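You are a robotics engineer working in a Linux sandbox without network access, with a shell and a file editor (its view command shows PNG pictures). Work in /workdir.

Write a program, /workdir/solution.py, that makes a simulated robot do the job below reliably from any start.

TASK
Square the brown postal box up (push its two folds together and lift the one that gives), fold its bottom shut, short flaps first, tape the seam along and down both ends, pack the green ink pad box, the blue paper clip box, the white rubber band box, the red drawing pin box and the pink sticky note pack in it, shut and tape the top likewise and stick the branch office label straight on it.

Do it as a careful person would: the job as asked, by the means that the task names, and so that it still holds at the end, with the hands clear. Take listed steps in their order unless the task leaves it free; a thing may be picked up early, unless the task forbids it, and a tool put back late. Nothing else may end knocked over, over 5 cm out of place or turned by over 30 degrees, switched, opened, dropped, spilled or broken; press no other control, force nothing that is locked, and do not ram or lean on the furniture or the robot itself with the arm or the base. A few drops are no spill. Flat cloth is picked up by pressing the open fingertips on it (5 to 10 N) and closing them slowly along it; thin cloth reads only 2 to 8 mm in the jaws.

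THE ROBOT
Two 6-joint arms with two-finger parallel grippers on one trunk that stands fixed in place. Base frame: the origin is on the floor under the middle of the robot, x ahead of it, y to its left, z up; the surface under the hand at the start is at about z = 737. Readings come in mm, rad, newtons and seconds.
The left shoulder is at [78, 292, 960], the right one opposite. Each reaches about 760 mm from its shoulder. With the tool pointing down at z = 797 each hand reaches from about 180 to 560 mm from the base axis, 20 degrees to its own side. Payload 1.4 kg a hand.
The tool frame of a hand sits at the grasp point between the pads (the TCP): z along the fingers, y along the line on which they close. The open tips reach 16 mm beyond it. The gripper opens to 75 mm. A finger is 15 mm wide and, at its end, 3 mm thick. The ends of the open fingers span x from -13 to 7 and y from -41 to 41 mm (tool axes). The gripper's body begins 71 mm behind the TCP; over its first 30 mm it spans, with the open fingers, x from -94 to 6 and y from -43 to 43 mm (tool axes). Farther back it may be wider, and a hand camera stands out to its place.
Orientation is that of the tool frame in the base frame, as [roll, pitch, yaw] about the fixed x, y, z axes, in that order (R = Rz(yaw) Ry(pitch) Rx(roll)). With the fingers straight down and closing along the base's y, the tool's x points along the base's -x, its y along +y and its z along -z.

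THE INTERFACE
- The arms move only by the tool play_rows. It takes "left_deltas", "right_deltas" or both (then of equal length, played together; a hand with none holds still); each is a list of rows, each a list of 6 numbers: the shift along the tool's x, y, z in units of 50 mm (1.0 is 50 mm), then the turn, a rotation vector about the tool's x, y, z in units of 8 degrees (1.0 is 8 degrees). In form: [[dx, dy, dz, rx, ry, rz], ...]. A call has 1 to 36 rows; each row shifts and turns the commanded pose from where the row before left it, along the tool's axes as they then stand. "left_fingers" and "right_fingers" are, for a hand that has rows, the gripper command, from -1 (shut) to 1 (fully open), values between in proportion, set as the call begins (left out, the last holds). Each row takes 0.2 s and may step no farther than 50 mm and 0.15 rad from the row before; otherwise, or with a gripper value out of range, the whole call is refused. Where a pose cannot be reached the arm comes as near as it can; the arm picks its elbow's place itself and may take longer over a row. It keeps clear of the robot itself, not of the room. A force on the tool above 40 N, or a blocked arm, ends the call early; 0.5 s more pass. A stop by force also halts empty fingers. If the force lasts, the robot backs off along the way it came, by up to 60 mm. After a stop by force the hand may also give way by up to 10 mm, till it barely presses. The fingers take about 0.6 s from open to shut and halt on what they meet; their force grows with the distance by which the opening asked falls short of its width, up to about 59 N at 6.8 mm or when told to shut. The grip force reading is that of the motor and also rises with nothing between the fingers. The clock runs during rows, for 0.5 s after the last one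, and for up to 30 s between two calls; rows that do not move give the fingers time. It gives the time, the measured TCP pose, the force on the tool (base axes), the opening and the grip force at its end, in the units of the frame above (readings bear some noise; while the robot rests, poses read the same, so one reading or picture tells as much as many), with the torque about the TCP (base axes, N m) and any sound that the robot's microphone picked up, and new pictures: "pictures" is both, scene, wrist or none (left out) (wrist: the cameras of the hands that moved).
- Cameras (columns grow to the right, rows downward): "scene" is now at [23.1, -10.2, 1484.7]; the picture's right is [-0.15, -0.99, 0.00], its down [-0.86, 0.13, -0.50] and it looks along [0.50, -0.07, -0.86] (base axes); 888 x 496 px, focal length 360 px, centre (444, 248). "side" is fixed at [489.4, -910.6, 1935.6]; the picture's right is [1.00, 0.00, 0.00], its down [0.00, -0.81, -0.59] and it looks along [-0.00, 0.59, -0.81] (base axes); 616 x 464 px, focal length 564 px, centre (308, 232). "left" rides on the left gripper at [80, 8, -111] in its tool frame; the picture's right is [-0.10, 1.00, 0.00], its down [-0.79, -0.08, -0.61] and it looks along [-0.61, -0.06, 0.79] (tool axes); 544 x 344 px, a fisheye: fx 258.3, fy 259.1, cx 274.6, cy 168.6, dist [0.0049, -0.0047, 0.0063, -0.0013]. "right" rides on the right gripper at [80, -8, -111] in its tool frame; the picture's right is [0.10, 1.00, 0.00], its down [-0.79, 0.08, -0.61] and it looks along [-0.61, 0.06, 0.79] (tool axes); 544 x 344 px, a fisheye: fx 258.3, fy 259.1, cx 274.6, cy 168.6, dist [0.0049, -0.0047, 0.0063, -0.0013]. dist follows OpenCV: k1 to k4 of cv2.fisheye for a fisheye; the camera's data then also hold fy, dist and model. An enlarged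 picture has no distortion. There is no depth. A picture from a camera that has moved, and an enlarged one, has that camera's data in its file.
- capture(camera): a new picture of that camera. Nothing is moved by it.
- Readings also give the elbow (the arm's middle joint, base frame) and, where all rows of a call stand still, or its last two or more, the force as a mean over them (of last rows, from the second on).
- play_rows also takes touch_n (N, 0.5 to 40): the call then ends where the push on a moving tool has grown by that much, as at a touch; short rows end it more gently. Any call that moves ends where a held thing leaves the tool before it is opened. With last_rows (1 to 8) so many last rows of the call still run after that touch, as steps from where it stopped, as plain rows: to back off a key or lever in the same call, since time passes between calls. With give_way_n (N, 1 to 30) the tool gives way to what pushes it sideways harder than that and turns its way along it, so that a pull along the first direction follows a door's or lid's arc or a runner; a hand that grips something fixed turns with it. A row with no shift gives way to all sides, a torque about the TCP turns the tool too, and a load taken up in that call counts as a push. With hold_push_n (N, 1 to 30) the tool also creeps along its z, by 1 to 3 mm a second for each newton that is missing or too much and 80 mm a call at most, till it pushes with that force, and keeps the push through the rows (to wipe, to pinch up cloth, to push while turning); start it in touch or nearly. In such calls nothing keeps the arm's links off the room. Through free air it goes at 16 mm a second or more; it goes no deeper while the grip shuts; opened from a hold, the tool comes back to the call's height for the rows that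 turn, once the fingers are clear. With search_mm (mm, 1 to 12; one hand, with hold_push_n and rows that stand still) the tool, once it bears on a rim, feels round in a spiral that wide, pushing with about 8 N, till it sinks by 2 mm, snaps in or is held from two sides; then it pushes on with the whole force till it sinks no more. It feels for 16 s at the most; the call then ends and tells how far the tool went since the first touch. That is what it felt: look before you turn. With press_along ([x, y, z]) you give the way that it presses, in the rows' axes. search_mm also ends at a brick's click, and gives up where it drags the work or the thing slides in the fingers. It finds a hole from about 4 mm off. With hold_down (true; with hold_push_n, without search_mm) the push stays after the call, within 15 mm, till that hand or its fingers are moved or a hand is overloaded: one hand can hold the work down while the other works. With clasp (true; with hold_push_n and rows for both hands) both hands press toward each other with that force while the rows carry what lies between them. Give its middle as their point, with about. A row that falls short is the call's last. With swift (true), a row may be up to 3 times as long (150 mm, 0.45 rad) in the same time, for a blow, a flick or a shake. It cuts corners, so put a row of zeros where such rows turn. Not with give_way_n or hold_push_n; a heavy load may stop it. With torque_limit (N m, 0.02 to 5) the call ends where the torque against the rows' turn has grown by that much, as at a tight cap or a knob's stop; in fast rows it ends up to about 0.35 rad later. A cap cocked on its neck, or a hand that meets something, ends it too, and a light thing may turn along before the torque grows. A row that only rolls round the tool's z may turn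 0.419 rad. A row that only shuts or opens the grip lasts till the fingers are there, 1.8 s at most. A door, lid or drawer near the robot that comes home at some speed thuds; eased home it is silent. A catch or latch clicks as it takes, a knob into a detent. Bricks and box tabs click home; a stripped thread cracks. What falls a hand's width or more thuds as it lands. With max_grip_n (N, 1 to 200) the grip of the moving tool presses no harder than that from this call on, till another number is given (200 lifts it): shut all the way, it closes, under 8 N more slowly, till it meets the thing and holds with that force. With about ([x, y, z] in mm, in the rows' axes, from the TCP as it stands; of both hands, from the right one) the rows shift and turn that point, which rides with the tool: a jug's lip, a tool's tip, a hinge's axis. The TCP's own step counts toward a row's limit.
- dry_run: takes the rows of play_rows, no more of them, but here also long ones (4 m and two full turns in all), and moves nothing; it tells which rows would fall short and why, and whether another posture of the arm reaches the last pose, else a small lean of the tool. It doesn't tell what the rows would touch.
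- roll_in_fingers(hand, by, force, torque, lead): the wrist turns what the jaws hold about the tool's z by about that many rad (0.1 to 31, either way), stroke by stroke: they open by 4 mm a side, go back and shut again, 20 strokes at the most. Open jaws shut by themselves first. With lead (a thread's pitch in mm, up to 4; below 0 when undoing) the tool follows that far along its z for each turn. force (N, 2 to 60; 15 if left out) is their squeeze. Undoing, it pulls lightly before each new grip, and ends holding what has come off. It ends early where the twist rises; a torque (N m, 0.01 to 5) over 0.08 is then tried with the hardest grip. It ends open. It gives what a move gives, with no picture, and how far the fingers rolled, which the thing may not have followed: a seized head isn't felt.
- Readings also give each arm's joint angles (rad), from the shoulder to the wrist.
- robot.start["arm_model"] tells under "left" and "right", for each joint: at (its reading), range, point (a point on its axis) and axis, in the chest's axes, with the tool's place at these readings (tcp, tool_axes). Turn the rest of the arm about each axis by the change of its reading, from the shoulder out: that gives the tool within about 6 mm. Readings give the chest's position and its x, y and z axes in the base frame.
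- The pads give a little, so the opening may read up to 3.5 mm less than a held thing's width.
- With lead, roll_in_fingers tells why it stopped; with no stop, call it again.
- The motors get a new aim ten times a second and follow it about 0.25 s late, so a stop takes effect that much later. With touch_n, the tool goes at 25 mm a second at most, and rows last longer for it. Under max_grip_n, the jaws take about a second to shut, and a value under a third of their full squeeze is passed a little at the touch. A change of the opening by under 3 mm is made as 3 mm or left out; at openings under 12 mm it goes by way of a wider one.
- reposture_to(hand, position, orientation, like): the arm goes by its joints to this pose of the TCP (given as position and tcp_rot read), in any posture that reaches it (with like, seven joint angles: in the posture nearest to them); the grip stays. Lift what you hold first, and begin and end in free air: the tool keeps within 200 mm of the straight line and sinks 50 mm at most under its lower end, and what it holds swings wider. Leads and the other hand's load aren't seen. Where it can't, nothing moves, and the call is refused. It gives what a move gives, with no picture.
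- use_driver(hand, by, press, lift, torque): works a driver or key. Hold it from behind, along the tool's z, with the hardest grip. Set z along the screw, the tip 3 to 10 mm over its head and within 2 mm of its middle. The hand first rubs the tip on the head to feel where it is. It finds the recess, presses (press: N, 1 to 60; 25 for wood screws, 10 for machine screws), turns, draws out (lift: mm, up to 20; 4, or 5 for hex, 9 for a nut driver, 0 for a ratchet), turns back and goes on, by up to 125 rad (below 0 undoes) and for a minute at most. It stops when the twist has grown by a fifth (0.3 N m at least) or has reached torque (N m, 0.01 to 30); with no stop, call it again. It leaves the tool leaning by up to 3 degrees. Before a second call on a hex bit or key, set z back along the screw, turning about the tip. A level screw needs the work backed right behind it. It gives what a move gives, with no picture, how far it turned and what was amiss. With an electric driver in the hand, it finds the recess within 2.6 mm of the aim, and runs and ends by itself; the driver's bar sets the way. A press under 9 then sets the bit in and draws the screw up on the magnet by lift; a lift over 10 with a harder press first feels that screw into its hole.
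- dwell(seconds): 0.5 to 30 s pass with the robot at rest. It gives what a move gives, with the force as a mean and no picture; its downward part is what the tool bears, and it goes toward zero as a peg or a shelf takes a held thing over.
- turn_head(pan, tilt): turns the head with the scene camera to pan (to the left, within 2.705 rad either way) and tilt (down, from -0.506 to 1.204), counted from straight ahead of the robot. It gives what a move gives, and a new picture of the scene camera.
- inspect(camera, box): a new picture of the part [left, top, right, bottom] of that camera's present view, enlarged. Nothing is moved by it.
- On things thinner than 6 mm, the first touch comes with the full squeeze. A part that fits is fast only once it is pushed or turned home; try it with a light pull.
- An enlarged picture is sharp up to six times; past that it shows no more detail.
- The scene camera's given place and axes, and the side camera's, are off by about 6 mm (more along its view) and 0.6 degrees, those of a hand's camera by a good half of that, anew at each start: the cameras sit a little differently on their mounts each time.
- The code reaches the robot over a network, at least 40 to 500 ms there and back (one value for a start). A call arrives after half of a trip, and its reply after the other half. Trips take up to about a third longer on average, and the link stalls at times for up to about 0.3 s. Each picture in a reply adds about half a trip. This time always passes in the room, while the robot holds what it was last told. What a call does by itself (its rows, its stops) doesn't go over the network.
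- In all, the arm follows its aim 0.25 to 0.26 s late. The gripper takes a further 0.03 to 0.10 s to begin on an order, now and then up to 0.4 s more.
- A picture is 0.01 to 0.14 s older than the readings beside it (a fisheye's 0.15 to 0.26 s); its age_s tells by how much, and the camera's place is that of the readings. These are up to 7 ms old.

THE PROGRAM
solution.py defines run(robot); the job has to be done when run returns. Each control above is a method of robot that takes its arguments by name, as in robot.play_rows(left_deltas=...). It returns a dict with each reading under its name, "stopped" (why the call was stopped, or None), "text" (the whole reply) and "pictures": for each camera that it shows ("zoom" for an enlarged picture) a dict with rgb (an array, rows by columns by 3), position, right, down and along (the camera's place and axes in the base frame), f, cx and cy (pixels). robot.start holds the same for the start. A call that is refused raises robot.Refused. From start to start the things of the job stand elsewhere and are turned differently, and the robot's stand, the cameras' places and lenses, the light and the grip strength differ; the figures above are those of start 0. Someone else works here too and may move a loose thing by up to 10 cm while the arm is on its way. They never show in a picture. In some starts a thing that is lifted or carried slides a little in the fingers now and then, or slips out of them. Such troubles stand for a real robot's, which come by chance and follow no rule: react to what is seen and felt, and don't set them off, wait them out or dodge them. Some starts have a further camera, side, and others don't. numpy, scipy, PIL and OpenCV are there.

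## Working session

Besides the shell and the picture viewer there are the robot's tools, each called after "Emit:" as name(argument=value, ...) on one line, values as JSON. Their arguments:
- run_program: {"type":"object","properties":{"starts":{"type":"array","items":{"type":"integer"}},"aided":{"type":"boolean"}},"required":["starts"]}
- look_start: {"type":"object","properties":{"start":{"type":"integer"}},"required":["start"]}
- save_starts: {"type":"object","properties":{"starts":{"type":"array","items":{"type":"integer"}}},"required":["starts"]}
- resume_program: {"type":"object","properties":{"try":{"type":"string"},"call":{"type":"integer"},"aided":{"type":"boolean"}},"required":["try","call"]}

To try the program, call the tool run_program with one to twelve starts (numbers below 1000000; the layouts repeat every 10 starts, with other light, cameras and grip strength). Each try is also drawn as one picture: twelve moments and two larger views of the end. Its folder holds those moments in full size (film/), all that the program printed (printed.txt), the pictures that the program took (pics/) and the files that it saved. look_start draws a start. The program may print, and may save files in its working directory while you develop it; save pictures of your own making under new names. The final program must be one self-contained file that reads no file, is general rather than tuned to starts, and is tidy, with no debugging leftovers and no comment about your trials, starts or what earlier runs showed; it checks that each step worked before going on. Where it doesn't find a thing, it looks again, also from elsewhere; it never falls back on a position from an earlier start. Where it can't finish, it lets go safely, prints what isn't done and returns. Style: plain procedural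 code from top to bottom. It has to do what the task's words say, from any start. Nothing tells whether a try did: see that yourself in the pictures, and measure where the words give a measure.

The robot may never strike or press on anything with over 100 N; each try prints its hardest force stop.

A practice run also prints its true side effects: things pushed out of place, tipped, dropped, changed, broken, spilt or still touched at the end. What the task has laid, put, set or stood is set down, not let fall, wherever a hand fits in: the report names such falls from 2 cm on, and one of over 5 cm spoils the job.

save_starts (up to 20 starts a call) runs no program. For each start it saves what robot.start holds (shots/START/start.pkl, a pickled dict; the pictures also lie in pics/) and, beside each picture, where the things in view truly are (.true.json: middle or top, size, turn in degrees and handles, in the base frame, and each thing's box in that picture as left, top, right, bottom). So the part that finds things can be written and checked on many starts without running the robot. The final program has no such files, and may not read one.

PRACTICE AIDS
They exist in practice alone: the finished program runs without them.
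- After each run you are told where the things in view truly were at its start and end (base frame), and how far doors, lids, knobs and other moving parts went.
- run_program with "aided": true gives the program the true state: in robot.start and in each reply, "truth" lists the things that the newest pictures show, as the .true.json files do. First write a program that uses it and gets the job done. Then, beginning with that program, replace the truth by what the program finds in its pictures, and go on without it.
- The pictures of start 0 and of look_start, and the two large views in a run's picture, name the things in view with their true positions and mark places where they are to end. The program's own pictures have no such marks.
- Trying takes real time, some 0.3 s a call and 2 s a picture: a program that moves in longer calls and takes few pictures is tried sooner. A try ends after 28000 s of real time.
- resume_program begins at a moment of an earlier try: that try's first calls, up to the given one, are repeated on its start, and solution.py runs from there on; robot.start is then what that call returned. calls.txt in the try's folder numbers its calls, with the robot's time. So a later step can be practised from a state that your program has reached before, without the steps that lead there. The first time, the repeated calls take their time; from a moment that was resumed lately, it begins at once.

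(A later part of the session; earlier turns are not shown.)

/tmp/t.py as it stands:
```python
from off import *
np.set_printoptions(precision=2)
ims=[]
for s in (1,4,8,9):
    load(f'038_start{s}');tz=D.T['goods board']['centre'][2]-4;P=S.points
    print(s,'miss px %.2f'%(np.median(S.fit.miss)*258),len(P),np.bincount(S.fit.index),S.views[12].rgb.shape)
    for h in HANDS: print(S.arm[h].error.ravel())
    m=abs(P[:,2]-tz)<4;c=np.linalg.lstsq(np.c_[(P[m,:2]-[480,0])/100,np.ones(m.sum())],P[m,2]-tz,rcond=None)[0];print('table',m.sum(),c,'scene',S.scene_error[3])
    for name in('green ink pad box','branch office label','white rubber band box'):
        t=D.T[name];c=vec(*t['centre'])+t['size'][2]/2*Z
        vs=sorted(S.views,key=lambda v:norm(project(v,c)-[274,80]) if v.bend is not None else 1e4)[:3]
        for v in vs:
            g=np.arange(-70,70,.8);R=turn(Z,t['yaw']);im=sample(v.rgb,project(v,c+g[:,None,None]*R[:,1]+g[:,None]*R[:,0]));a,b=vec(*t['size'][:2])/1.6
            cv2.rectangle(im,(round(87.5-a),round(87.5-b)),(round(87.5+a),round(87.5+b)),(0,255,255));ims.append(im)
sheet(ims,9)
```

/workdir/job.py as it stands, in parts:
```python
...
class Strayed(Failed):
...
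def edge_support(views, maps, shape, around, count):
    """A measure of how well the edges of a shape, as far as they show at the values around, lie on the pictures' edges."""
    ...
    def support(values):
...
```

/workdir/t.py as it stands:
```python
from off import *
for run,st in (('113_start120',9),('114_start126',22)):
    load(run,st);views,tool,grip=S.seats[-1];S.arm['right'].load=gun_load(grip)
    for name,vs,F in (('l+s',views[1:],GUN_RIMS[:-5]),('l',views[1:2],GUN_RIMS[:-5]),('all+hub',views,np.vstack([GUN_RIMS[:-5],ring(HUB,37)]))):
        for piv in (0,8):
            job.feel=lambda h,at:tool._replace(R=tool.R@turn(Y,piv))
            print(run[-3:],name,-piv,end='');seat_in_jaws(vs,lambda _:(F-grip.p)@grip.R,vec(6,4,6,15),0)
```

```bash
cd /workdir && cat src/55_things.py; cat off.py; ls runs/115_start139/*.pkl | head -5
```

```text
# ---------------------------------------------------------------- finding the things

def block(x, y, length, width, bottom, top):
    """The top and the sides of an upright block."""
    lid = vec(x, y, top) + np.array([(-1, -1, 0), (1, -1, 0), (1, 1, 0), (-1, 1, 0)]) * vec(length, width, 0) / 2
    drop = (top - bottom) * Z
    return [lid] + [np.array([a, b, b - drop, a - drop]) for a, b in zip(lid, np.roll(lid, 1, 0)) if top > bottom]


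def circle(centre, radius):
    return centre + 1.02 * radius * level(np.arange(0, 360, 30))


def rim(line):
    """A closed line, as thin faces."""
    after = np.roll(line, 1, -2)
    return np.stack([line, after, after + 0.01, line + 0.01], -2)


def ring(centre, radius):
    return list(rim(circle(centre, radius)))


# A thing in its own frame: its tint, the patches that have this tint, its faces and the blocks that it fills.
# A tint is log(red / green) and log(blue / green) less those of the table's wood.
Thing = namedtuple("Thing", "name tint patches faces blocks")
RED, WHITE = (0.72, 0.24), (-0.18, 0.28)


def packet(name, tint, length, width, height):
    faces = block(0, 0, length, width, 0, height)
    return Thing(name, tint, faces[:1], faces, [(0, 0, length, width, 0, height)])


GREEN_BOX = packet("green ink pad box", (-0.8, -0.08), 84, 52, 22)
BLUE_BOX = packet("blue paper clip box", (-0.52, 0.76), 72, 46, 26)
WHITE_BOX = packet("white rubber band box", WHITE, 70, 48, 30)
RED_BOX = packet("red drawing pin box", RED, 60, 44, 28)
PINK_PACK = packet("pink sticky note pack", (0.27, 0.46), 52, 40, 32)
GOODS = (GREEN_BOX, BLUE_BOX, WHITE_BOX, RED_BOX, PINK_PACK)
BOARD_HEIGHT = 8
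HUB, HANDLE = vec(36.5, 8.5, 54), (-93.5, -17.7, 120, 20, 12, 46)
GUN = Thing("tape gun", RED, [circle(HUB, 36), block(*HANDLE)[0]], block(*HANDLE) + ring(HUB, 36) + ring(HUB, 54),
            [HANDLE, *[(36.5, 8.5, *size, 0, 56) for size in ((106, 50), (86, 86), (50, 106))], (115, -35, 76, 54, 0, 56)])
LABEL_HEIGHT, FEEDER = 75, (26, 0, 118, 120, 0, 76)
STICKY_END = (-52, 0, 60, 126, 50, 92)  # with a wide berth, since it clings to whatever grazes it
LABEL_FACES = block(0, 0, 114, 76, LABEL_HEIGHT, LABEL_HEIGHT)
LABEL = Thing("branch office label", WHITE, LABEL_FACES, LABEL_FACES, [FEEDER, STICKY_END])


RIGID, WALLS, FLAPS = np.zeros(5), vec(1, 0, 0, 0, 0), vec(0, 1, 1, 1, 1)


def carton(lying, lower_flaps, taped=False):
    """The postal box's shape, long side along y. Its values: the walls' angle, then the near, far, right and left upper flaps'."""
    def faces(values):
        shear, near, far, right, left = values.T[..., None]
        slant = 150 * (sin(shear) * X - cos(shear) * Y)
        first = 110 * Y - (75 * X + 0 * slant if lying else slant / 2)
        corners = [first, first - 220 * Y, first - 220 * Y + slant, first + slant]
        quads = []
        for a, b, rim, upper_flap in zip(corners, corners[1:] + corners[:1], (45.5, 41.5) * 2, (near, right, far, left)):
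            run = unit(b - a)
            inward = np.cross(Z, run)
            a, b = a - 2.5 * inward, b - 2.5 * inward
            quads.append((a - rim * Z, b - rim * Z, b + rim * Z, a + rim * Z))
            for up, angle in ((Z, upper_flap), (-Z, lower_flaps)):
                flap = 76 * (cos(angle) * up + sin(angle) * inward)
                hinge = a + rim * up + 2.5 * run, b + rim * up - 2.5 * run
                quads.append((*hinge, hinge[1] + flap, hinge[0] + flap))
        if taped:
            quads.append([corner + 0 * slant for corner in block(0, 0, 48, 226, 47.3, 47.3)[0]])
        quads = np.array(quads).transpose(2, 0, 1, 3)
        return quads @ turn(Y, 90) + 78.5 * Z if lying else quads + (47.3 if lower_flaps else 121.5) * Z
    return faces


def spot_on(place, point):
    """A point of a thing's own frame in the base frame; a place is x, y, z and yaw."""
    return place[:3] + point @ turn(Z, place[3]).T


def aim_on(place, aim):
    """An aim of a thing's own frame in the base frame."""
    c, s = cos(place[3]), sin(place[3])
    R = np.array([(c, -s, 0), (s, c, 0), (0, 0, 1)])
    return Aim(place[:3] + R @ aim.p, R @ aim.R, R @ aim.force, aim.at, aim.gap)


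def paths_on(place, paths):
    return {hand: [aim_on(place, aim) for aim in aims] for hand, aims in paths.items()}


def solids_of(blocks, place):
    return [Solid(spot_on(place, vec(x, y, (bottom + top) / 2)), turn(Z, place[3]), vec(length, width, top - bottom) / 2)
            for x, y, length, width, bottom, top in blocks]


def note(thing, place):
    S.place[thing.name], S.solids[thing.name] = place, solids_of(thing.blocks, place)


def extent(box):
    """The least and the greatest corner of the postal box, in its own frame."""
    corners = carton(box.lying, box.lower_flaps)(box.angles[None]).reshape(-1, 3)
    return corners.min(0), corners.max(0)


def shut(box):
    """Whether the long upper flaps stay down, which they do only when taped."""
    return min(box.angles[1:3]) > 70


def box_solid(box):
    low, high = extent(box)
    return solids_of([(*(low + high)[:2] / 2, *(high - low)[:2], low[2], high[2])], box.place)[0]


def note_box(**changes):
    """Record the postal box's place, stance or angles, and the room that it now takes."""
    vars(S.box).update(changes)
    S.solids["box"] = [box_solid(S.box)]


def behind_box(view, points):
    """Which points the postal box hides, if its place is known."""
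    if "box" not in S.solids:
        return np.zeros(points.shape[:-1], bool)
    return hidden(view, points, placed(carton(S.box.lying, S.box.lower_flaps)(S.box.angles[None]), S.box.place[None])[0])


def tints(view):
    """Each pixel's tint and, third, its brightness, all against the wood and card in the picture."""
    tone = cv2.transform(np.log(cv2.blur(view.rgb, (3, 3)) + np.float32(10)), np.array([(1, -1, 0), (0, -1, 1), [1 / 3] * 3]))
    wood = (abs(tone[..., 0] - 0.2) < 0.13) & (abs(tone[..., 1] + 0.33) < 0.18)
    return tone - (np.median(tone[wood], 0) if wood.any() else np.float32([0.19, -0.32, 4.85]))


def likeness(view, tint):
    """How much each pixel looks like a tint, from 0 to 1."""
    tone = tints(view)
    if tint == WHITE:
        return np.exp(-(norm(tone[..., :2] - tint) / 0.13) ** 2) * np.clip(3 * tone[..., 2] + 0.7, 0, 1)
    strength = np.clip(tone[..., :2] @ tint / dot(vec(*tint), tint), 0.65, 1.4)
    return np.exp(-(norm(tone[..., :2] - strength[..., None] * tint) / 0.16) ** 2)


def best_views(views, point, count):
    """The views that show most of what is round a point, and largest."""
    def worth(view):
        pixels = project(view, circle(point, 35)[None])
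        shown = sample(np.float32(~arm_mask(view)), pixels) * ~behind_box(view, circle(point, 35))
        return shown.mean() ** 3 * cv2.contourArea(np.float32(pixels[0])) ** 0.5
    chosen = sorted(views, key=worth)[-count:]
    return [view for view in chosen if worth(view) >= 0.15 * worth(chosen[-1])]


def find(thing, views, near, reach, rise=3):
    """The place of a thing within reach of a point on its ground, or None if the pictures do not show it."""
    cell = max(2, reach // 170)
    steps = np.arange(-reach - 170, reach + 170, cell)
    grid = near + steps[:, None, None] * Y + steps[:, None] * X
    raised = grid + np.mean([patch[0, 2] for patch in thing.patches]) * Z
    votes = seen = 0
    for view in views:
        shown = ~arm_mask(view)
        laid = sample(np.float32(np.dstack([likeness(view, thing.tint) * shown, shown])), project(view, raised))
        steepness = unit(view.p - raised)[..., 2] ** 2 * ~behind_box(view, raised)
        votes, seen = votes + laid[..., 0] * steepness, seen + laid[..., 1] * steepness
    votes = np.float32(votes / (seen + 0.05))
    best, guess = 0.25, None
    for yaw in range(-180, 180, 6) if thing is GUN else range(-90, 90, 6):
        inside = np.zeros((170 // cell * 2 + 1,) * 2, np.float32)
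        for patch in thing.patches:
            cv2.fillConvexPoly(inside, np.int32((patch @ turn(Z, -yaw))[:, :2] / cell + len(inside) / 2), 1)
        around = cv2.dilate(inside, np.ones((12 // cell * 2 + 1,) * 2)) - inside
        match = cv2.filter2D(votes, -1, inside / inside.sum() - around / around.sum()) * (norm(grid - near) <= reach)
        if match.max() > best:
            best, guess = match.max(), np.r_[grid.reshape(-1, 3)[match.argmax()], yaw]
    if guess is None:
        return None
    chosen = best_views(views, spot_on(guess, thing.patches[0].mean(0)), 5)
    place, _, quality = fit(chosen, lambda values: np.array([thing.faces]), guess, vec(5 + rise, 5 + rise, rise, 7), 300)
    if thing is LABEL:  # which end overhangs is told by how it lay before
        before = S.place.get(LABEL.name, np.zeros(4))[3]
        place[3] = before + wrap(place[3] - before, 180)
    print("   find", thing.name[:5], place, "m %.2f q %.2f" % (best, quality)) if rise < 10 or best < .45 or quality < .25 else None  # DEV
    return place if quality > max(0.12, 0.075 / best) else None


def look_at(points, reach, attempt=0, swings=None):
    """Pictures of a point for each hand in points, swung outward round it by one of its swings; further attempts give others."""
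    aims = {hand: [S.arm[hand].aim if S.arm[hand].load else resting(hand)] for hand in HANDS if hand not in points}

    def plan(hand, dip, swing, roll, back):
        heading = azimuth(points[hand] - SHOULDER[hand]) + (0, 25, -25)[attempt % 3] + SIDE[hand] * swing
        return rate({**aims, hand: [looking_at(points[hand], reach + back + 40 * attempt, heading, dip, heading + 180 + SIDE[hand] * roll)]})
    for hand in points:
        choices = by_preference((66, 58, 50, 42, 34, 26), (swings or {}).get(hand, (0, -15, 15, -30, 30)), (0, -30, 30), (0, 40, 80))
        aims = feasible(easiest((plan(hand, *choice) for choice in choices), enough=15)).paths
    return look_from({hand: aims[hand][0] for hand in points})


def look_for(thing, hand):
    """Find a thing anew near where it was last seen, from several sides if need be."""
    last = S.place[thing.name]
    for attempt in range(3):
        views = look_at({hand: last[:3] + 40 * Z}, 290, attempt) + [close_up("scene", last[:3], 240)]
        place = find(thing, views, last[:3], 130 + 60 * attempt)
        if place is not None and norm(place - last) > 20:  # it may have left the board, so its height is taken anew
            views += look_at({hand: place[:3] + 40 * Z}, 250, 1 + attempt % 2)
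            place = find(thing, views, np.r_[place[:2], S.table + BOARD_HEIGHT / 2 * (thing in GOODS)], 30, rise=6)
        if place is not None:
            return note(thing, place)
    raise Failed(f"the {thing.name} was not found")


def fit_box(views, leeway, reach=110, spin=30, others=()):
    """Fit the postal box to the pictures, as it is noted or in one of the other stances; leeway is that of its angles."""
    fits = [(fit(views, carton(box.lying, box.lower_flaps, shut(box)), np.r_[S.box.place[:2], S.table, S.box.place[3], box.angles],
                 np.r_[reach, reach, 3, spin, leeway], int(reach * spin * 2)), box) for box in (S.box, *others)]
    (values, _, quality), box = max(fits, key=lambda pair: pair[0].support)
    print("   box", values[[0, 1, 3, 4, 5, 6, 7, 8]].round().astype(int), "moved", (values[:4] - S.box.place)[[0, 1, 3]].round().astype(int), "q %.2f" % quality, "OTHER" * (box is not S.box), end=" ")  # DEV
    if quality > 0.13:
        note_box(place=vec(*values[:2], S.table, values[3]), angles=values[4:], lying=box.lying, lower_flaps=box.lower_flaps)
    return quality > 0.13


def look_at_box(leeway=RIGID, hands=HANDS, others=()):
    """Find the postal box anew, from several sides if need be, unless it has only just been seen."""
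    if S.box_seen is S.reply:
        return
    for attempt in range(3):
        middle = S.solids["box"][0].centre
        views = look_at({hand: middle for hand in hands}, 380, attempt)
        if fit_box(views + [close_up("scene", middle, 240)], leeway, 110 + 30 * attempt, 30 + 20 * attempt, others):
            S.box_seen = S.reply
            return
    raise Failed("the postal box was not found as it should stand")


def card_solid(points):
    """The leaning instruction card, from the spots that stand high over the table."""
    points = points[(points[:, 2] > S.table + 90) & (points[:, 0] > 450)]
    if len(points) < 20:
        return S.solids["card"]
    trios = np.random.default_rng(0).choice(points, (300, 3))
    normals = unit(np.cross(trios[:, 1] - trios[:, 0], trios[:, 2] - trios[:, 0]) + 1e-6)
    on_plane = abs(dot(points - trios[:, :1], normals[:, None])) < 6
    points = points[on_plane[on_plane.sum(1).argmax()]]
    R = axes(np.linalg.svd(points - points.mean(0))[2][2], Z)
    low, high = (points @ R).min(0) - vec(130, 30, 3), (points @ R).max(0) + vec(30, 30, 3)
    face = Solid(R @ (low + high) / 2, R, (high - low) / 2)
    back = R[:, 2] * np.sign(R[0, 2])
    return [face._replace(centre=face.centre + 60 * back, half=face.half + 60 * Z)]


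def survey():
    """Look round with both hands, calibrate, and find everything on the table."""
    views = []
    for angles in SURVEY:
        poses = {hand: posture(hand, vec(*angles)) for hand in HANDS}
        views += look_from({hand: Aim(pose.p, pose.R, at=NIL) for hand, pose in poses.items()})
        if angles[1] < 0:  # with the arms drawn back, the scene camera sees most
            views += [close_up("scene", WORK_AREA + side * Y, 300) for side in (-250, 250)]
    S.views = views  # DEV
    take_stock(views, calibrate(views))


def take_stock(views, points):
    """Find the table, the things of the job and what stands round them in the survey's pictures."""
    low = points[abs(points[:, 2] - WORK_AREA[2] - 10) < 60, 2]
    ground = np.r_[WORK_AREA[:2], np.percentile(low, 7) - BOARD_HEIGHT]
    for thing in (GREEN_BOX, BLUE_BOX, PINK_PACK, RED_BOX, WHITE_BOX, GUN, LABEL):
        known = [S.place[good.name][:3] for good in GOODS if good.name in S.place]
        near, reach = (np.mean(known, 0), 220) if known and thing in GOODS else (ground + BOARD_HEIGHT * Z * (thing in GOODS), 680)
        place = find(thing, views, near, reach, rise=12)
        if place is None:
            raise Failed(f"the {thing.name} was not found")
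        note(thing, place)
    S.table = np.median([S.place[good.name][2] - BOARD_HEIGHT for good in GOODS] + 2 * [S.place[GUN.name][2], S.place[LABEL.name][2]])
    S.solids["card"] = card_solid(points)
    goods = np.array([S.place[good.name] for good in GOODS])
    board = np.r_[goods[:, :2].mean(0), S.table, np.median(goods[:, 3])]
    S.solids["wall"] = solids_of([(0, 410, 2000, 400, -500, 1000)], board)  # the room may end not far beyond the goods
    S.box = SimpleNamespace(place=vec(*(0.6 * board + 0.4 * S.place[GUN.name])[:3], 0), lying=True, lower_flaps=0, angles=2 * WALLS)
    if not fit_box(best_views(views, S.box.place[:3] - 75 * Y, 5), RIGID, 200, 45):
        raise Failed("the flat postal box was not found")
    note_homes()


def note_homes():
    S.home = np.r_[spot_on(S.box.place, -75 * Y), S.box.place[3]]
    S.gun_home, S.gun_rest, S.gun_taken = S.place[GUN.name], S.place[GUN.name], False
    # What lies on the table shows how far it reaches at least.
    feet = [spot_on(S.box.place, carton(True, 0)(S.box.angles[None]).reshape(-1, 3))]
    feet += [spot_on(S.place[thing.name], np.vstack(thing.faces)) for thing in GOODS + (GUN, LABEL)]
    feet += [card.centre + side * card.R[:, 1] for card in S.solids["card"] for side in (-120, 120)]
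    S.table_top = cv2.convexHull(np.float32(np.vstack(feet)[:, :2]))
"""offline helpers"""
import sys,glob,os;sys.path.insert(0,'/workdir')
from dev import *
import dev,job
def load(run,i=-1):
    fs=sorted(glob.glob(f'/workdir/runs/{run}/state_*.pkl'));f=fs[-1] if i<0 else [f for f in fs if f'state_{i:02d}' in f][0]
    d,s,k=pickle.load(open(f,'rb'));vars(S).clear();vars(D).update(d);vars(S).update(s);[vars(v).setdefault('mask',None) for v in vars(S).get('views',[])];return k
def sheet(ims,cols,name='a',w=None):
    ims=[cv2.resize(i,(w,int(i.shape[0]*w/i.shape[1])),interpolation=cv2.INTER_AREA) if w else i for i in ims]
    H=max(i.shape[0] for i in ims);W=max(i.shape[1] for i in ims);M=np.zeros((H*-(-len(ims)//cols),W*cols,3),np.uint8)
    for k,i in enumerate(ims): M[k//cols*H:k//cols*H+i.shape[0],k%cols*W:k%cols*W+i.shape[1]]=i if i.ndim==3 else i[...,None]
    Image.fromarray(M).save(f'/workdir/v/{name}.png')
def patch_views():
    V=S.views
    for i,v in enumerate(V):
        if hasattr(v,'covers'): continue
        k=(i if v.camera!='scene' else 10)//2*2;v.covers=[cover(h,V[k+j].q[None]) for j,h in enumerate(HANDS)]
        if v.camera!='scene': v.meant=posture(v.camera,v.q)
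def draw(v,shape,values,im=None,col=(0,255,255),crop=0):
    im=v.rgb.copy() if im is None else im;F=placed(shape(values[None,4:]),values[None])[0]
    P=F.reshape(-1,1,3)+(np.roll(F,1,1)-F).reshape(-1,1,3)*np.linspace(0,1,12)[:,None];u=project(v,P)[~hidden(v,P,F)]
    for p in u.round().astype(int): cv2.circle(im,tuple(map(int,p)),0 if v.bend is not None else 1,col,-1)
    if crop:
        c=(u.max(0)+u.min(0))/2;s=crop/(np.ptp(u,axis=0).max()*1.25+10);im=cv2.warpAffine(im,np.c_[np.eye(2)*s,crop/2-c*s],(crop,crop))
    return im
runs/115_start139/fit_014.pkl
runs/115_start139/fit_016.pkl
runs/115_start139/fit_018.pkl
runs/115_start139/fit_038.pkl
runs/115_start139/fit_040.pkl
```

```bash
cd /workdir && cat src/50_fit.py
```

```text
# ---------------------------------------------------------------- fitting shapes to the edges in pictures

DIRECTIONS = 12
SPREADS = (7, 3, 0)  # pixels by which an edge may be missed, from the rough search to the fine one


def arm_mask(view):
    """Which pixels show an arm, or nothing."""
    if view.mask is not None:
        return view.mask
    height, width = view.rgb.shape[:2]
    rays = sight(view, np.mgrid[2:width:4, 2:height:4].T - 0.5) @ view.R.T
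    mask = np.zeros(rays.shape[:2], bool)
    for hand, (centres, radii) in zip(HANDS, view.covers):
        if hand == view.camera:
            centres = (centres - view.meant.p) @ view.meant.R @ view.tool.R.T + view.tool.p
        reach = norm(centres[0] - view.p)
        apart = reach > radii + 25
        mask |= (rays @ unit(centres[0, apart] - view.p).T > np.sqrt(1 - ((radii + 3) / reach)[apart] ** 2)).any(-1)
    rim = cv2.dilate(cv2.erode((view.rgb.max(-1) < 4).astype(np.uint8), np.ones((5, 5))), np.ones((15, 15)))
    view.mask = (cv2.resize(mask.astype(np.uint8), (width, height)) | rim) > 0
    return view.mask


def edge_maps(view):
    """For each spread and direction, how much each pixel speaks for an edge (above 0) or against one."""
    tone = cv2.GaussianBlur(np.log(view.rgb + np.float32(15)), (0, 0), 1.1)
    slope = {order: cv2.Sobel(tone, -1, *order, scale=sum(order) / 8) for order in ((1, 0), (0, 1), (2, 0), (1, 1), (0, 2))}
    steps = []
    for angle in np.arange(DIRECTIONS) * 180 / DIRECTIONS:
        c, s, (v, u) = float(cos(angle)), float(sin(angle)), np.mgrid[-5:6, -5:6]
        streak = np.exp(-(u * c + v * s) ** 2 / 30 - (v * c - u * s) ** 2 / 0.5)
        step = cv2.filter2D(slope[0, 1] * c - slope[1, 0] * s, -1, streak)
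        line = cv2.filter2D(slope[0, 2] * c * c - slope[1, 1] * 2 * c * s + slope[2, 0] * s * s, -1, streak)
        steps.append(np.sqrt(cv2.transform(step * step + 2.5 * line * line, np.ones((1, 3)))))
    peak = cv2.dilate(np.max(steps, 0), np.ones((5, 5))) + 1e-6
    shown = ~arm_mask(view)
    grain = 2 * np.percentile(peak[shown], 35) if shown.any() else 1
    clear = (np.array(steps) / peak) ** 3 * peak**2 / (peak**2 + grain**2) * shown
    maps = []
    for spread in SPREADS:
        disc = cv2.getStructuringElement(cv2.MORPH_ELLIPSE, (spread + 1 + spread % 2,) * 2)
        layers = np.array([cv2.GaussianBlur(cv2.dilate(layer, disc), (0, 0), 0.5 + spread / 3) for layer in clear])
        maps.append(((layers - cv2.blur(layers.mean(0), (31, 31)) - 0.1) * shown).astype(np.float32))
    return maps


def placed(faces, values):
    """Shapes set down at the x, y, z and yaw that begin each row of values."""
    turns = turn(Z, values[:, 3:4]).transpose(0, 2, 1)
    return (faces.reshape(len(faces), -1, 3) @ turns + values[:, None, :3]).reshape(len(values), *faces.shape[1:])


def hidden(view, points, faces):
    """Which points lie behind one of the rectangular faces."""
    sides = faces[:, [1, 3]] - faces[:, :1]
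    normal = unit(np.cross(sides[:, 0], sides[:, 1]))
    rays = unit(points - view.p)[..., None, :]
    depth = dot(faces[:, 0] - view.p, normal) / (dot(rays, normal) + 1e-9)
    shares = dot((view.p + rays * depth[..., None] - faces[:, 0])[..., None, :], sides) / dot(sides, sides)
    return ((abs(shares - 0.5) < 0.52).all(-1) & (depth > 0) & (depth < norm(points - view.p)[..., None] - 8)).any(-1)


def edge_support(views, maps, shape, around, count):
    """A measure of how well the edges of a shape, as far as they show at the values around, lie on the pictures' edges."""
    shares = ((np.arange(count) + 0.5) / count)[:, None]

    def edges(values):
        faces = placed(shape(values[:, 4:]), values)
        return faces, faces.reshape(len(faces), -1, 1, 3), (np.roll(faces, 1, 2) - faces).reshape(len(faces), -1, 1, 3)

    faces, starts, runs = edges(around[None])
    points = (starts + runs * shares)[0]
    weights = [~hidden(view, points, faces[0]) * norm(runs[0]) for view in views]

    def support(values):
        _, starts, runs = edges(values)
        total = seen = 0
        for view, layers, weight in zip(views, maps, weights):
            used = weight.any(1)
            pixels = project(view, starts[:, used] + runs[:, used] * shares)
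            layer = np.round(azimuth(np.gradient(pixels, axis=2)) * DIRECTIONS / 180) % DIRECTIONS
            inside = (pixels[..., 1] > 0) & (pixels[..., 1] < layers.shape[1] - 1)
            pixels[..., 1] += layer * layers.shape[1]
            marks = sample(layers.reshape(-1, layers.shape[2]), pixels.reshape(len(values), -1, 2)) * inside.reshape(len(values), -1)
            total, seen = total + marks @ weight[used].ravel(), seen + (marks != 0) @ weight[used].ravel()
        return total / count, total / (seen + 100 * count)

    return support


# The support is summed over all edges that should show, and the quality is its mean.
Fit = namedtuple("Fit", "values support quality")


def fit(views, shape, guess, leeway, tries=6000):
    """The values (x, y, z, yaw, then the shape's own) within guess +- leeway that fit best, and how well they fit."""
    random = np.random.default_rng(0)
    maps = list(zip(*[edge_maps(view) for view in views]))
    stride = np.minimum(leeway / 2, np.r_[6, 6, 4, 3, [8] * (len(guess) - 4)])
    pool = guess + leeway * random.uniform(-1, 1, (tries, len(guess))) * random.choice([0.15, 0.4, 1, 1], (tries, 1))
    pool = pool[np.argsort(-edge_support(views, maps[0], shape, guess, 4)(pool)[0])]
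    results = []
    while len(pool) and len(results) < 6:
        values, sway = pool[0], stride
        pool = pool[(abs(pool - values) > 2 * stride + 1)[:, leeway > 0][:, :4].any(1)]
        for spread in (0, 1, 2):
            support = edge_support(views, maps[spread], shape, values, 5 + 2 * spread)
            for _ in range(4):
                trials = np.clip(values + sway * random.normal(size=(70, len(guess))), guess - leeway, guess + leeway)
                elite = trials[np.argsort(-support(trials)[0])[:8]]
                values, sway = elite.mean(0), (sway + elite.std(0)) / 2
        results.append(Fit(values, *np.ravel(support(values[None]))))
    return max(results, key=lambda result: result.support)
```

```bash
cd /workdir && ./ed <<'EOF'
sub('50','''    pool = pool[np.argsort(-edge_support(views, maps[0], shape, guess, 4)(pool)[0])]
''','''    support = edge_support(views, maps[0], shape, guess, 4)
    pool = pool[np.argsort(-np.concatenate([support(part)[0] for part in np.array_split(pool, 1 + tries // 500)]))]
''')
sub('50','''speaks for an edge (above 0) or against one."""''','''speaks for an edge (above 0) or against one, in ten-thousandths."""''')
sub('50','''maps.append(((layers - cv2.blur(layers.mean(0), (31, 31)) - 0.1) * shown).astype(np.float32))''','''maps.append(np.int16((layers - cv2.blur(layers.mean(0), (31, 31)) - 0.1) * shown * 1e4))''')
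sub('50','''total + marks @ weight[used].ravel(), seen''','''total + marks @ weight[used].ravel() / 1e4, seen''')
EOF
OMP_NUM_THREADS=1 python3 t.py; cat src/10_arm.py src/20_motion.py src/30_plan.py
```

```text
start now 11 MB peak 11 MB t 0.0
import now 81 MB peak 81 MB t 0.3
load now 105 MB peak 105 MB t 0.4
tracks now 284 MB peak 353 MB t 11.7
calibrate now 285 MB peak 285 MB t 12.4
find now 321 MB peak 367 MB t 14.8
find now 321 MB peak 321 MB t 16.6
find now 316 MB peak 376 MB t 18.6
find now 316 MB peak 316 MB t 20.4
find now 317 MB peak 438 MB t 22.7
   find tape  [ 448.5 -392.6  742.9   -5.6] m 0.44 q 0.32
find now 287 MB peak 401 MB t 27.0
find now 287 MB peak 423 MB t 29.0
card_solid now 288 MB peak 288 MB t 29.0
   box [489 -47  -4   2   0   0   0   0] moved [ -4 -16  -4] q 0.19  fit_box now 288 MB peak 388 MB t 32.0
# ---------------------------------------------------------------- the arms

HANDS = ("left", "right")
SIDE = {"left": -1, "right": 1}
SHOULDER = {"left": vec(60, 300, 960), "right": vec(60, -300, 960)}
UPPER_ARM, FOREARM, WRIST_LINK, ELBOW_BEND = 264, 252.2, 74, 13.76
WRIST_TO_TCP = vec(44, 0, 166.3)
JOINT_MIN, JOINT_MAX = vec(-148, -88, 24, -88, 10, -118), vec(173, 118, 172, 88, 170, 118)
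SOFTNESS = np.degrees(1 / vec(80, 80, 80, 10, 10, 10))  # lag of each motor, degrees per N m
FRICTION = vec(0.3, 1.0, 0.82, 0.5, 0.68, 0.54)  # lag of each motor while it moves
FLEX = vec(0.04, 0.05, 0.03, 0.4, 0.7, 0.7)  # give between motor and link, degrees per N m
PLAY = vec(0.16, 0.08, 0.02, 0.09, 0.08, 0.09)  # by how much a link trails its motor
SLACK = vec(0, 0, 0, 0.12, 0.03, 0.03)  # by how much the least weight shifts a link
# The errors that differ from run to run, by rows: joint offsets, the camera's seat and the arm's foot (shift, turn).
NO_ERROR = np.zeros((3, 6))
USUAL_ERROR = np.array([[0] * 6, [0] * 6, [0, 0, 0, 0.15, -0.7, 0]])
ERROR_SPREAD = np.array([[0.6, 0.4, 0.7, 2.5, 2.5, 3.5], [3.5, 3.5, 3.5, 0.3, 0.3, 0.3], [5, 4, 3, 0.25, 0.3, 0.1]])
TIP = vec(0, 0, 16)

# The tool point `at` is to be at p, with the tool's axes R, and to push with `force`; the fingers go to `gap` on the way.
Aim = namedtuple("Aim", "p R force at gap", defaults=(NIL, TIP, None))


def shifted(aim, by):
    """The aim moved by a vector, without its push."""
    return aim._replace(p=aim.p + by, force=NIL)


def over(aim, height=60):
    return shifted(aim, height * Z)


def pushing(aim, force):
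    return aim._replace(force=force)


def opened(aim, gap):
    return aim._replace(gap=gap)


def footing(hand, error):
    """Where the arm's first joint is and how it is turned; with its own errors unless others are given."""
    foot = (S.arm[hand].error if error is None else error)[2]
    return SHOULDER[hand] + foot[:3], turn(foot[3:])


def posture(hand, q, error=None):
    """Forward kinematics: the TCP, the tool's axes, and each joint's pivot and axis."""
    side, (foot, tilt) = SIDE[hand], footing(hand, error)
    out, across, up = level(side * q[..., 0]) @ tilt.T, level(side * q[..., 0] + 90) @ tilt.T, tilt @ Z
    pitch = np.cumsum(q[..., 1:4], -1) - vec(0, ELBOW_BEND, 0)
    links = [sin(pitch[..., i, None]) * out + cos(pitch[..., i, None]) * up for i in range(3)]
    shoulder = foot + 20 * out
    elbow = shoulder + UPPER_ARM * links[0]
    wrist = elbow + FOREARM * links[1]
    knuckle = wrist + WRIST_LINK * links[2]
    hinge = np.cross(across, links[2])
    swing, roll = side * (q[..., 4, None] - 90), side * q[..., 5, None]
    z = cos(swing) * links[2] - sin(swing) * across
    x = cos(roll) * hinge + sin(roll) * np.cross(z, hinge)
    R = np.stack([x, np.cross(z, x), z], -1)
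    pivots = np.stack([shoulder - 20 * out, shoulder, elbow, wrist, knuckle, knuckle], -2)
    joint_axes = np.stack([side * up + 0 * z, across, across, across, side * hinge, side * z], -2)
    return SimpleNamespace(p=knuckle + R @ WRIST_TO_TCP, R=R, pivots=pivots, axes=joint_axes)


def joints_at(hand, tcp, R, error=None):
    """Inverse kinematics: the joint angles for poses of the tool, and how far each is within the arm's range."""
    side, (foot, tilt) = SIDE[hand], footing(hand, error)
    knuckle = (tcp - R @ WRIST_TO_TCP - foot) @ tilt
    heading = azimuth(knuckle)
    out, across = level(heading), level(heading + 90)
    x, z = R[..., 0] @ tilt, R[..., 2] @ tilt
    link = unit(z - across * dot(z, across)[..., None])
    span = knuckle - WRIST_LINK * link - 20 * out
    bend = np.degrees(np.arccos(np.clip((dot(span, span) - UPPER_ARM**2 - FOREARM**2) / (2 * UPPER_ARM * FOREARM), -1, 1)))
    q2 = 90 - atan2(span[..., 2], dot(span, out)) - atan2(FOREARM * sin(bend), UPPER_ARM + FOREARM * cos(bend))
    q3 = bend + ELBOW_BEND
    q4 = wrap(90 - q2 - q3 - atan2(link[..., 2], dot(link, out)))
    hinge = np.cross(across, link)
    swing = atan2(-dot(z, across), dot(z, link))
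    roll = atan2(dot(np.cross(hinge, x), z), dot(hinge, x))
    q = np.stack([side * heading, q2, q3, q4, 90 + side * swing, side * roll], -1)
    return q, np.minimum(np.minimum(q - JOINT_MIN, JOINT_MAX - q).min(-1), (505 - norm(span)) / 2)


def joints_for(hand, aims, error=None):
    return joints_at(hand, np.array([aim.p - aim.R @ aim.at for aim in aims]), np.array([aim.R for aim in aims]), error)


def torques(arm, point, force):
    """What a force at a point does to each joint, in N m."""
    return dot(arm.axes, np.cross(point[..., None, :] - arm.pivots, force[..., None, :])) / 1000


def weight_torques(arm):
    """What the arm's own weight does to each joint."""
    pivots = np.moveaxis(arm.pivots, -2, 0)
    parts = [((pivots[i] + pivots[i + 1]) / 2, weight, i) for i, weight in ((1, 12), (2, 9), (3, 4.5), (4, 4))]
    parts.append((arm.p + arm.R @ vec(-32, 0, -90), 6, 5))
    return sum(torques(arm, point, -weight * Z) * (np.arange(6) <= last) for point, weight, last in parts)


def sag(hand, q, heading, effort):
    """By how much the links stand beyond their motors, which last moved along heading and exert effort on the work."""
    torque = weight_torques(posture(hand, q)) - effort
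    return FLEX * torque + SLACK * np.tanh(torque / 0.05) - PLAY * np.clip(heading, -1, 1)


def load_torques(hand, arm):
    load = S.arm[hand].load
    return torques(arm, arm.p + arm.R @ load.centre, load.weight * Z) if load else np.zeros(6)
# ---------------------------------------------------------------- moving and feeling

# What a hand carries and by which grip: its weight and, in the tool's frame, its centre and the balls that cover it.
Load = namedtuple("Load", "thing grip weight centre balls")
NOTHING = Load(None, None, 0, NIL, np.zeros((0, 4)))


def read_pose(hand):
    return vec(*S.reply[hand + "_position"]), Rotation.from_euler("xyz", S.reply[hand + "_tcp_rot"]).as_matrix()


def read_joints(hand):
    return joints_for(hand, [Aim(*read_pose(hand), at=NIL)], NO_ERROR)[0][0]


def gap(hand):
    return S.reply[hand + "_finger_gap"]


def true_joints(hand, effort=0):
    arm, q = S.arm[hand], read_joints(hand)
    return q + arm.error[0] + sag(hand, q, arm.heading, effort + load_torques(hand, posture(hand, q)))


def take_over(hand):
    """Carry on from where the arm stands, whatever it was meant to do."""
    arm = S.arm[hand]
    arm.q = true_joints(hand)
    now = posture(hand, arm.q)
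    arm.aim = Aim(now.p, now.R, at=NIL)


def start_afresh(hand, stopped=False):
    """Make the pose that an arm has got to its commanded pose; a stop has done so by itself."""
    S.arm[hand].sent = Aim(*read_pose(hand), at=NIL)
    if not stopped:
        with contextlib.suppress(S.robot.Refused):
            S.reply = S.robot.reposture_to(hand=hand, position=S.reply[hand + "_position"], orientation=S.reply[hand + "_tcp_rot"])
    take_over(hand)


def feel(hand, at=None):
    """Where the tool truly is and with what force it pushes, from the lag of its motors."""
    arm = S.arm[hand]
    at = arm.aim.at if at is None else at
    now = posture(hand, true_joints(hand))
    lag = joints_for(hand, [arm.sent], NO_ERROR)[0][0] - read_joints(hand)
    lag -= 0.8 * FRICTION * arm.heading.clip(-1, 1) + SOFTNESS * load_torques(hand, now)
    levers = torques(now, now.p + now.R @ at, np.eye(3)).T
    rows = np.vstack([levers * (SOFTNESS / FRICTION)[:, None], np.eye(3) / 20])
    force = np.linalg.lstsq(rows, np.r_[lag / FRICTION, NIL], rcond=None)[0]
    now = posture(hand, true_joints(hand, levers @ force))
    return Aim(now.p + now.R @ at, now.R, force, at)


def astray(*hands):
    """How far the hands are from their aims at the most."""
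    return max(norm(feel(hand).p - S.arm[hand].aim.p) for hand in hands)


def gone_slack(hand):
    """Whether the motors bear next to nothing although they have been told to push."""
    borne = norm(vec(*S.reply[hand + "_force"]))
    return borne < 5 and min(norm(S.arm[hand].aim.force), norm(feel(hand).force)) > borne + 9


def blend(a, b, count):
    """Even steps from the aim a to the aim b."""
    swing = turn_vector(a.R.T @ b.R)
    return [Aim(a.p + (b.p - a.p) * s, a.R @ turn(swing, s), a.force + (b.force - a.force) * s, a.at + (b.at - a.at) * s, b.gap)
            for s in np.arange(1, count + 1) / count]


def step_count(a, b, mm, deg):
    shift = norm(b.p - a.p - a.R @ (b.at - a.at))
    return int(np.ceil(max(shift / mm, norm(turn_vector(a.R.T @ b.R)) / deg, norm(b.force - a.force) / 4, 1e-6)))


def commands(hand, aims):
    """The poses to ask for so that the soft arm truly follows the aims and pushes as they say."""
    arm = S.arm[hand]
    q = joints_for(hand, aims)[0]
    headings = []
    for step in np.diff(q, axis=0, prepend=[arm.q]):
        arm.heading = arm.heading + (np.sign(step) - arm.heading) * np.minimum(1, abs(step) / 0.4)
        headings.append(arm.heading)
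    arm.q, arm.aim = q[-1], aims[-1]
    poses = posture(hand, q)
    effort = torques(poses, np.array([a.p for a in aims]), np.array([a.force for a in aims])) + load_torques(hand, poses)
    q = q - arm.error[0] - sag(hand, q, headings, effort) + FRICTION * headings + SOFTNESS * effort
    poses = posture(hand, np.clip(q, JOINT_MIN + 1.5, JOINT_MAX - 1.5), NO_ERROR)
    return [Aim(p, R, at=NIL) for p, R in zip(poses.p, poses.R)]


def play(paths, **options):
    """Send one aim a row for each hand in paths; the fingers are set as the first row begins."""
    rows, sources = {hand: [] for hand in paths}, []
    for index, goals in enumerate(zip(*[commands(hand, aims) for hand, aims in paths.items()])):
        count = max(step_count(S.arm[hand].sent, goal, 49, 8.4) for hand, goal in zip(paths, goals))
        sources += [index] * count
        for hand, goal in zip(paths, goals):
            for pose in blend(S.arm[hand].sent, goal, count):
                last, S.arm[hand].sent = S.arm[hand].sent, pose
                rows[hand].append(np.r_[(pose.p - last.p) @ last.R / 50, turn_vector(last.R.T @ pose.R) / 8].tolist())
    for hand, aims in paths.items():
        if aims[-1].gap is not None:
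            S.arm[hand].gap = aims[-1].gap
            options[hand + "_fingers"] = float(aims[-1].gap / 37.5 - 1)
    for first in range(0, len(sources), 36):
        S.reply = S.robot.play_rows(**{hand + "_deltas": rows[hand][first:first + 36] for hand in rows}, **options)
        S.heard += str(S.reply.get("heard") or "")
        stopped, meant = S.reply["stopped"], {hand: S.arm[hand].aim for hand in HANDS}
        lost = [hand for hand in HANDS if stopped or hand + " hand out of reach" in S.reply["text"] or gone_slack(hand)]
        for hand in lost:
            start_afresh(hand, stopped and hand in paths)
        slip = re.search(r"row (\d+) \((\w+) hand\): the held thing left", stopped or "")
        if slip and not S.arm[slip[2]].load:  # a flap has merely come loose between the jaws
            whole = {hand: paths.get(hand, [meant[hand]] * (sources[-1] + 1)) for hand in HANDS}
            return play(part(whole, sources[min(first + int(slip[1]), len(sources)) - 1]), **options)
        if lost:
            raise Failed(stopped) if stopped else Strayed("an arm did not follow its aim")


def move(paths, mm=25, deg=6, rest=1, **options):
    """Go straight through lists of aims, one for each hand; the hands pass their n-th aims together."""
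    last, calls = {hand: S.arm[hand].aim for hand in paths}, []
    for index in range(max(map(len, paths.values()))):
        goals = {hand: aims[min(index, len(aims) - 1)] for hand, aims in paths.items()}
        count = max(step_count(last[hand], goals[hand], mm, deg) for hand in paths)
        if not calls or any(goals[hand].gap != last[hand].gap for hand in paths):
            calls.append({hand: [] for hand in paths})
        for hand in paths:
            calls[-1][hand] += blend(last[hand], goals[hand], count)
        last = goals
    for call in calls:
        play({hand: aims + aims[-1:] * rest for hand, aims in call.items()}, **options)


def fingers(hand, opening, rows=3, **options):
    play({hand: [opened(S.arm[hand].aim, opening)] * rows}, **options)


def settle(*hands, within=1.2):
    """Nudge joints that friction has left short, till the free tools are where they are meant to be."""
    for _ in range(3):
        astray = []
        for hand in hands:
            arm, q = S.arm[hand], true_joints(hand)
            if norm(posture(hand, q).p - posture(hand, arm.q).p) > within:
                short = arm.q - q
                lead = np.sign(short) * np.maximum(np.sign(short) * (arm.heading + short / FRICTION), 0.7)
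                arm.heading = np.where(abs(short) > 0.07, np.clip(lead, -2.5, 2.5), arm.heading)
                astray.append(hand)
        if not astray:
            return
        play({hand: [S.arm[hand].aim] * 2 for hand in astray})
# ---------------------------------------------------------------- keeping clear of things

Solid = namedtuple("Solid", "centre R half")
# Balls (x, y, z, radius) that cover the gripper's body and camera, and one finger from its pad outward.
HAND_BALLS = np.array([(x, y, -86, 27) for x in (-16, -72) for y in (-21, 21)]
                      + [(-44, 0, -122, 34), (10, 0, -126, 15), (38, 0, -126, 15), (64, 0, -126, 15), (89, 0, -123, 24)], float)
FINGER_BALLS = np.array([(3, 2, 12, 4.5), (-9, 2, 12, 4.5), (-2, 4, -8, 9), (-22, 4, -8, 8), (-4, 6, -32, 11), (-24, 6, -32, 11),
                         (-44, 5, -32, 9), (-6, 8, -58, 13), (-36, 8, -58, 13), (-68, 6, -58, 11)])


def cover(hand, q, gaps=None, load=None):
    """Balls that cover the arm, from its foot out to its load: their centres for each row of q, and their radii."""
    poses, load = posture(hand, q), load or S.arm[hand].load
    line = poses.pivots - 190 * Z * (np.arange(6) == 0)[:, None]
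    centres, radii = [], []
    for joint, (count, radius) in enumerate(((3, 52), (4, 48), (5, 40), (2, 36))):
        along = np.arange(1, count + 1)[:, None] / count
        centres.append(line[:, joint, None] * (1 - along) + line[:, joint + 1, None] * along)
        radii += [radius] * count
    half_gaps = np.array([S.arm[hand].gap if gap is None else gap for gap in gaps or [None]])[:, None, None] / 2
    for balls, side in [(HAND_BALLS, 0), (FINGER_BALLS, 1), (FINGER_BALLS * vec(1, -1, 1, 1), -1)] + ([(load.balls, 0)] if load else []):
        centres.append(poses.p[:, None] + (balls[:, :3] + side * half_gaps * Y) @ poses.R.transpose(0, 2, 1))
        radii += list(balls[:, 3])
    return np.concatenate(centres, 1), np.array(radii)


def distance(solid, points):
    beyond = abs((points - solid.centre) @ solid.R) - solid.half
    return norm(np.maximum(beyond, 0)) + np.minimum(np.maximum(np.maximum(beyond[..., 0], beyond[..., 1]), beyond[..., 2]), 0)


def room_round(points, ignored, radii=0):
    """The least room between balls and the things in the room."""
    centre, R, half = map(np.array, zip(*[solid for name in S.solids if name not in ignored for solid in S.solids[name]]))
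    gaps = distance(Solid(centre[:, None], R, half[:, None]), points.reshape(-1, 3)).min(0)
    return (gaps.reshape(points.shape[:-1]) - radii).min(-1)


def between(a, a_radii, b, b_radii):
    """The room between two sets of balls, row by row."""
    squares = dot(a, a)[:, :, None] + dot(b, b)[:, None] - 2 * a @ b.transpose(0, 2, 1)
    return (np.sqrt(abs(squares)) - a_radii[:, None] - b_radii).min((1, 2))


def clearance(covers, touching=(), moving=HANDS):
    """The least room around the moving arms for each row of their covers."""
    padded = [(centres, radii + np.where(radii > 35, 20, 7.5)) for centres, radii in covers.values()]  # most round the arms' links
    room = [between(*padded[0], *padded[1])] if len(covers) == 2 else []
    for hand in covers.keys() & moving:
        centres, radii = covers[hand]
        room.append(between(centres[:, :10], radii[:10], centres[:, 14:], radii[14:]))
        room.append(norm((centres[:, 13] - SHOULDER[hand])[:, :2]) - 70)  # right over the shoulder, the arm would swing round
        centres, radii = centres[:, 4:], radii[4:]
        room.append(room_round(centres, touching, radii))
        room.append((centres[..., 2] - radii).min(1) - S.table + 12 * ("table" in touching))
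    return np.min(np.broadcast_arrays(*room), 0)


def room_beside(solid, paths):
    """The least room between a solid and an empty hand and its arm on their path."""
    (hand, aims), = paths.items()
    centres, radii = cover(hand, joints_for(hand, aims)[0], [aim.gap for aim in aims], NOTHING)
    return (distance(solid, centres) - radii)[:, 4:].min()


# Lists of aims by hand, and how easily the arms follow them: the least of their spare range (degrees) and room (mm).
Plan = namedtuple("Plan", "ease paths choice", defaults=(None,))


def rate(paths, touching=(), choice=None, load=None):
    """The plan for these paths; load is what the right hand will carry by then."""
    covers, spare = {}, np.inf
    for hand, aims in paths.items():
        q, margin = joints_for(hand, aims)
        if margin.min() < -15:
            return Plan(margin.min(), paths, choice)
        asked = q + SOFTNESS * torques(posture(hand, q), np.array([aim.p for aim in aims]), np.array([aim.force for aim in aims]))
        spare = min(spare, margin.min(), (asked - JOINT_MIN).min() + 4, (JOINT_MAX - asked).min() + 4)
        if abs(asked - q).max() > 5:  # the robot refuses a pose that lies in its own body, even if the arm never gets there
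            centres, radii = cover(hand, asked, load=NOTHING)
            spare = min(spare, (distance(S.solids["robot"][0], centres) - radii)[:, 4:].min())
        covers[hand] = cover(hand, q, [aim.gap for aim in aims], load if hand == "right" else None)
    return Plan(min(spare, clearance(covers, touching).min()), paths, choice)


def easiest(plans, enough=10):
    """The first of the plans that is easy enough, else the easiest one."""
    best = Plan(-np.inf, {})
    for plan in plans:
        best = plan if plan.ease > best.ease else best
        if best.ease >= enough:
            break
    return best


def both(plan_for):
    """One plan out of those for either hand."""
    left, right = map(plan_for, HANDS)
    return Plan(min(left.ease, right.ease), {**left.paths, **right.paths}, right.choice)


def feasible(plan):
    print("   ease", repr(plan.ease) if hasattr(plan.ease, "why") else "%.0f" % plan.ease) if plan.ease < 5 else None  # DEV
    if plan.ease < -4:
        raise Failed("the arms have no room or reach for the next move")
    return plan


def part(paths, first, end=None):
    return {hand: aims[first:end] for hand, aims in paths.items()}


def starts(paths):
    return {hand: aims[0] for hand, aims in paths.items()}


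def by_preference(*ranges):
    """All combinations of the values, those with early values first."""
    picks = sorted(itertools.product(*[range(len(values)) for values in ranges]), key=lambda pick: sum(i * i for i in pick))
    return [tuple(values[i] for values, i in zip(ranges, pick)) for pick in picks]


PACE = vec(4.5, 5, 6, 7, 7, 8)  # how far each joint goes in one row of a free move


def free_way(goals, pace, berth):
    """The hands' aims, row by row, on their way through free air to their goals, round whatever is in the way."""
    start = np.array([S.arm[hand].q for hand in HANDS])
    end = np.array([joints_for(hand, [goals[hand]])[0][0] if hand in goals else S.arm[hand].q for hand in HANDS])
    moving = np.array([[hand in goals] for hand in HANDS])

    def rows_of(stops):
        legs = [np.linspace(a, b, int(np.ceil((abs(b - a) / PACE).max() / pace)) + 1)[1:] for a, b in zip(stops, stops[1:])]
        return np.concatenate([[stops[0]]] + legs)

    def shortfall(rows):
        rows = np.insert(rows, np.arange(1, len(rows)), (rows[1:] + rows[:-1]) / 2, 0)
        room = clearance({hand: cover(hand, rows[:, i], [goals.get(hand, S.arm[hand].aim).gap]) for i, hand in enumerate(HANDS)}, moving=goals)
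        ramp = 2.0 * np.arange(len(rows)) - 2
        return (np.minimum(berth, np.minimum(room[0] + ramp, room[-1] + ramp[::-1])) - room).max()

    random, routes = S.random, [[start, end]]
    for spread in np.linspace(3, 35, 500):
        shares = np.sort(random.uniform(-0.2, 1.2, (2, 2, 1)), 0).clip(0, 1)[:random.integers(1, 3)]
        detours = start + (end - start) * shares + moving * spread * (random.normal(size=(len(shares), 2, 6)) * 0.6 - vec(0, 0.7, 0.3, 0, 0, 0))
        routes.append([start, *np.where(moving, np.clip(detours, JOINT_MIN + 8, JOINT_MAX - 8), start), end])
    best, least = None, np.inf
    for rows in sorted(map(rows_of, routes), key=len):
        value = shortfall(rows)
        if value < least:
            best, least = rows, value
        if value <= 0:
            break
    if least > 15:
        raise Failed("there is no free way for the arms")
    poses = {hand: posture(hand, best[1:-1, HANDS.index(hand)]) for hand in goals}
    return {hand: [Aim(p, R, at=NIL) for p, R in zip(poses[hand].p, poses[hand].R)] + [goals[hand]] for hand in goals}


def travel(goals, rest=1, pace=1.0, **options):
    """Take the hands through free air to their goals."""
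    for berth in (22, 45, 70):
        with contextlib.suppress(Strayed):
            play({hand: aims + aims[-1:] * rest for hand, aims in free_way(goals, pace, berth).items()}, **options)
            print("   astray", astray(*goals).round()) if astray(*goals) > 16 else None  # DEV
            if astray(*goals) < 35:
                return
            for hand in goals:
                start_afresh(hand)
    raise Failed("the arms did not get through")
```

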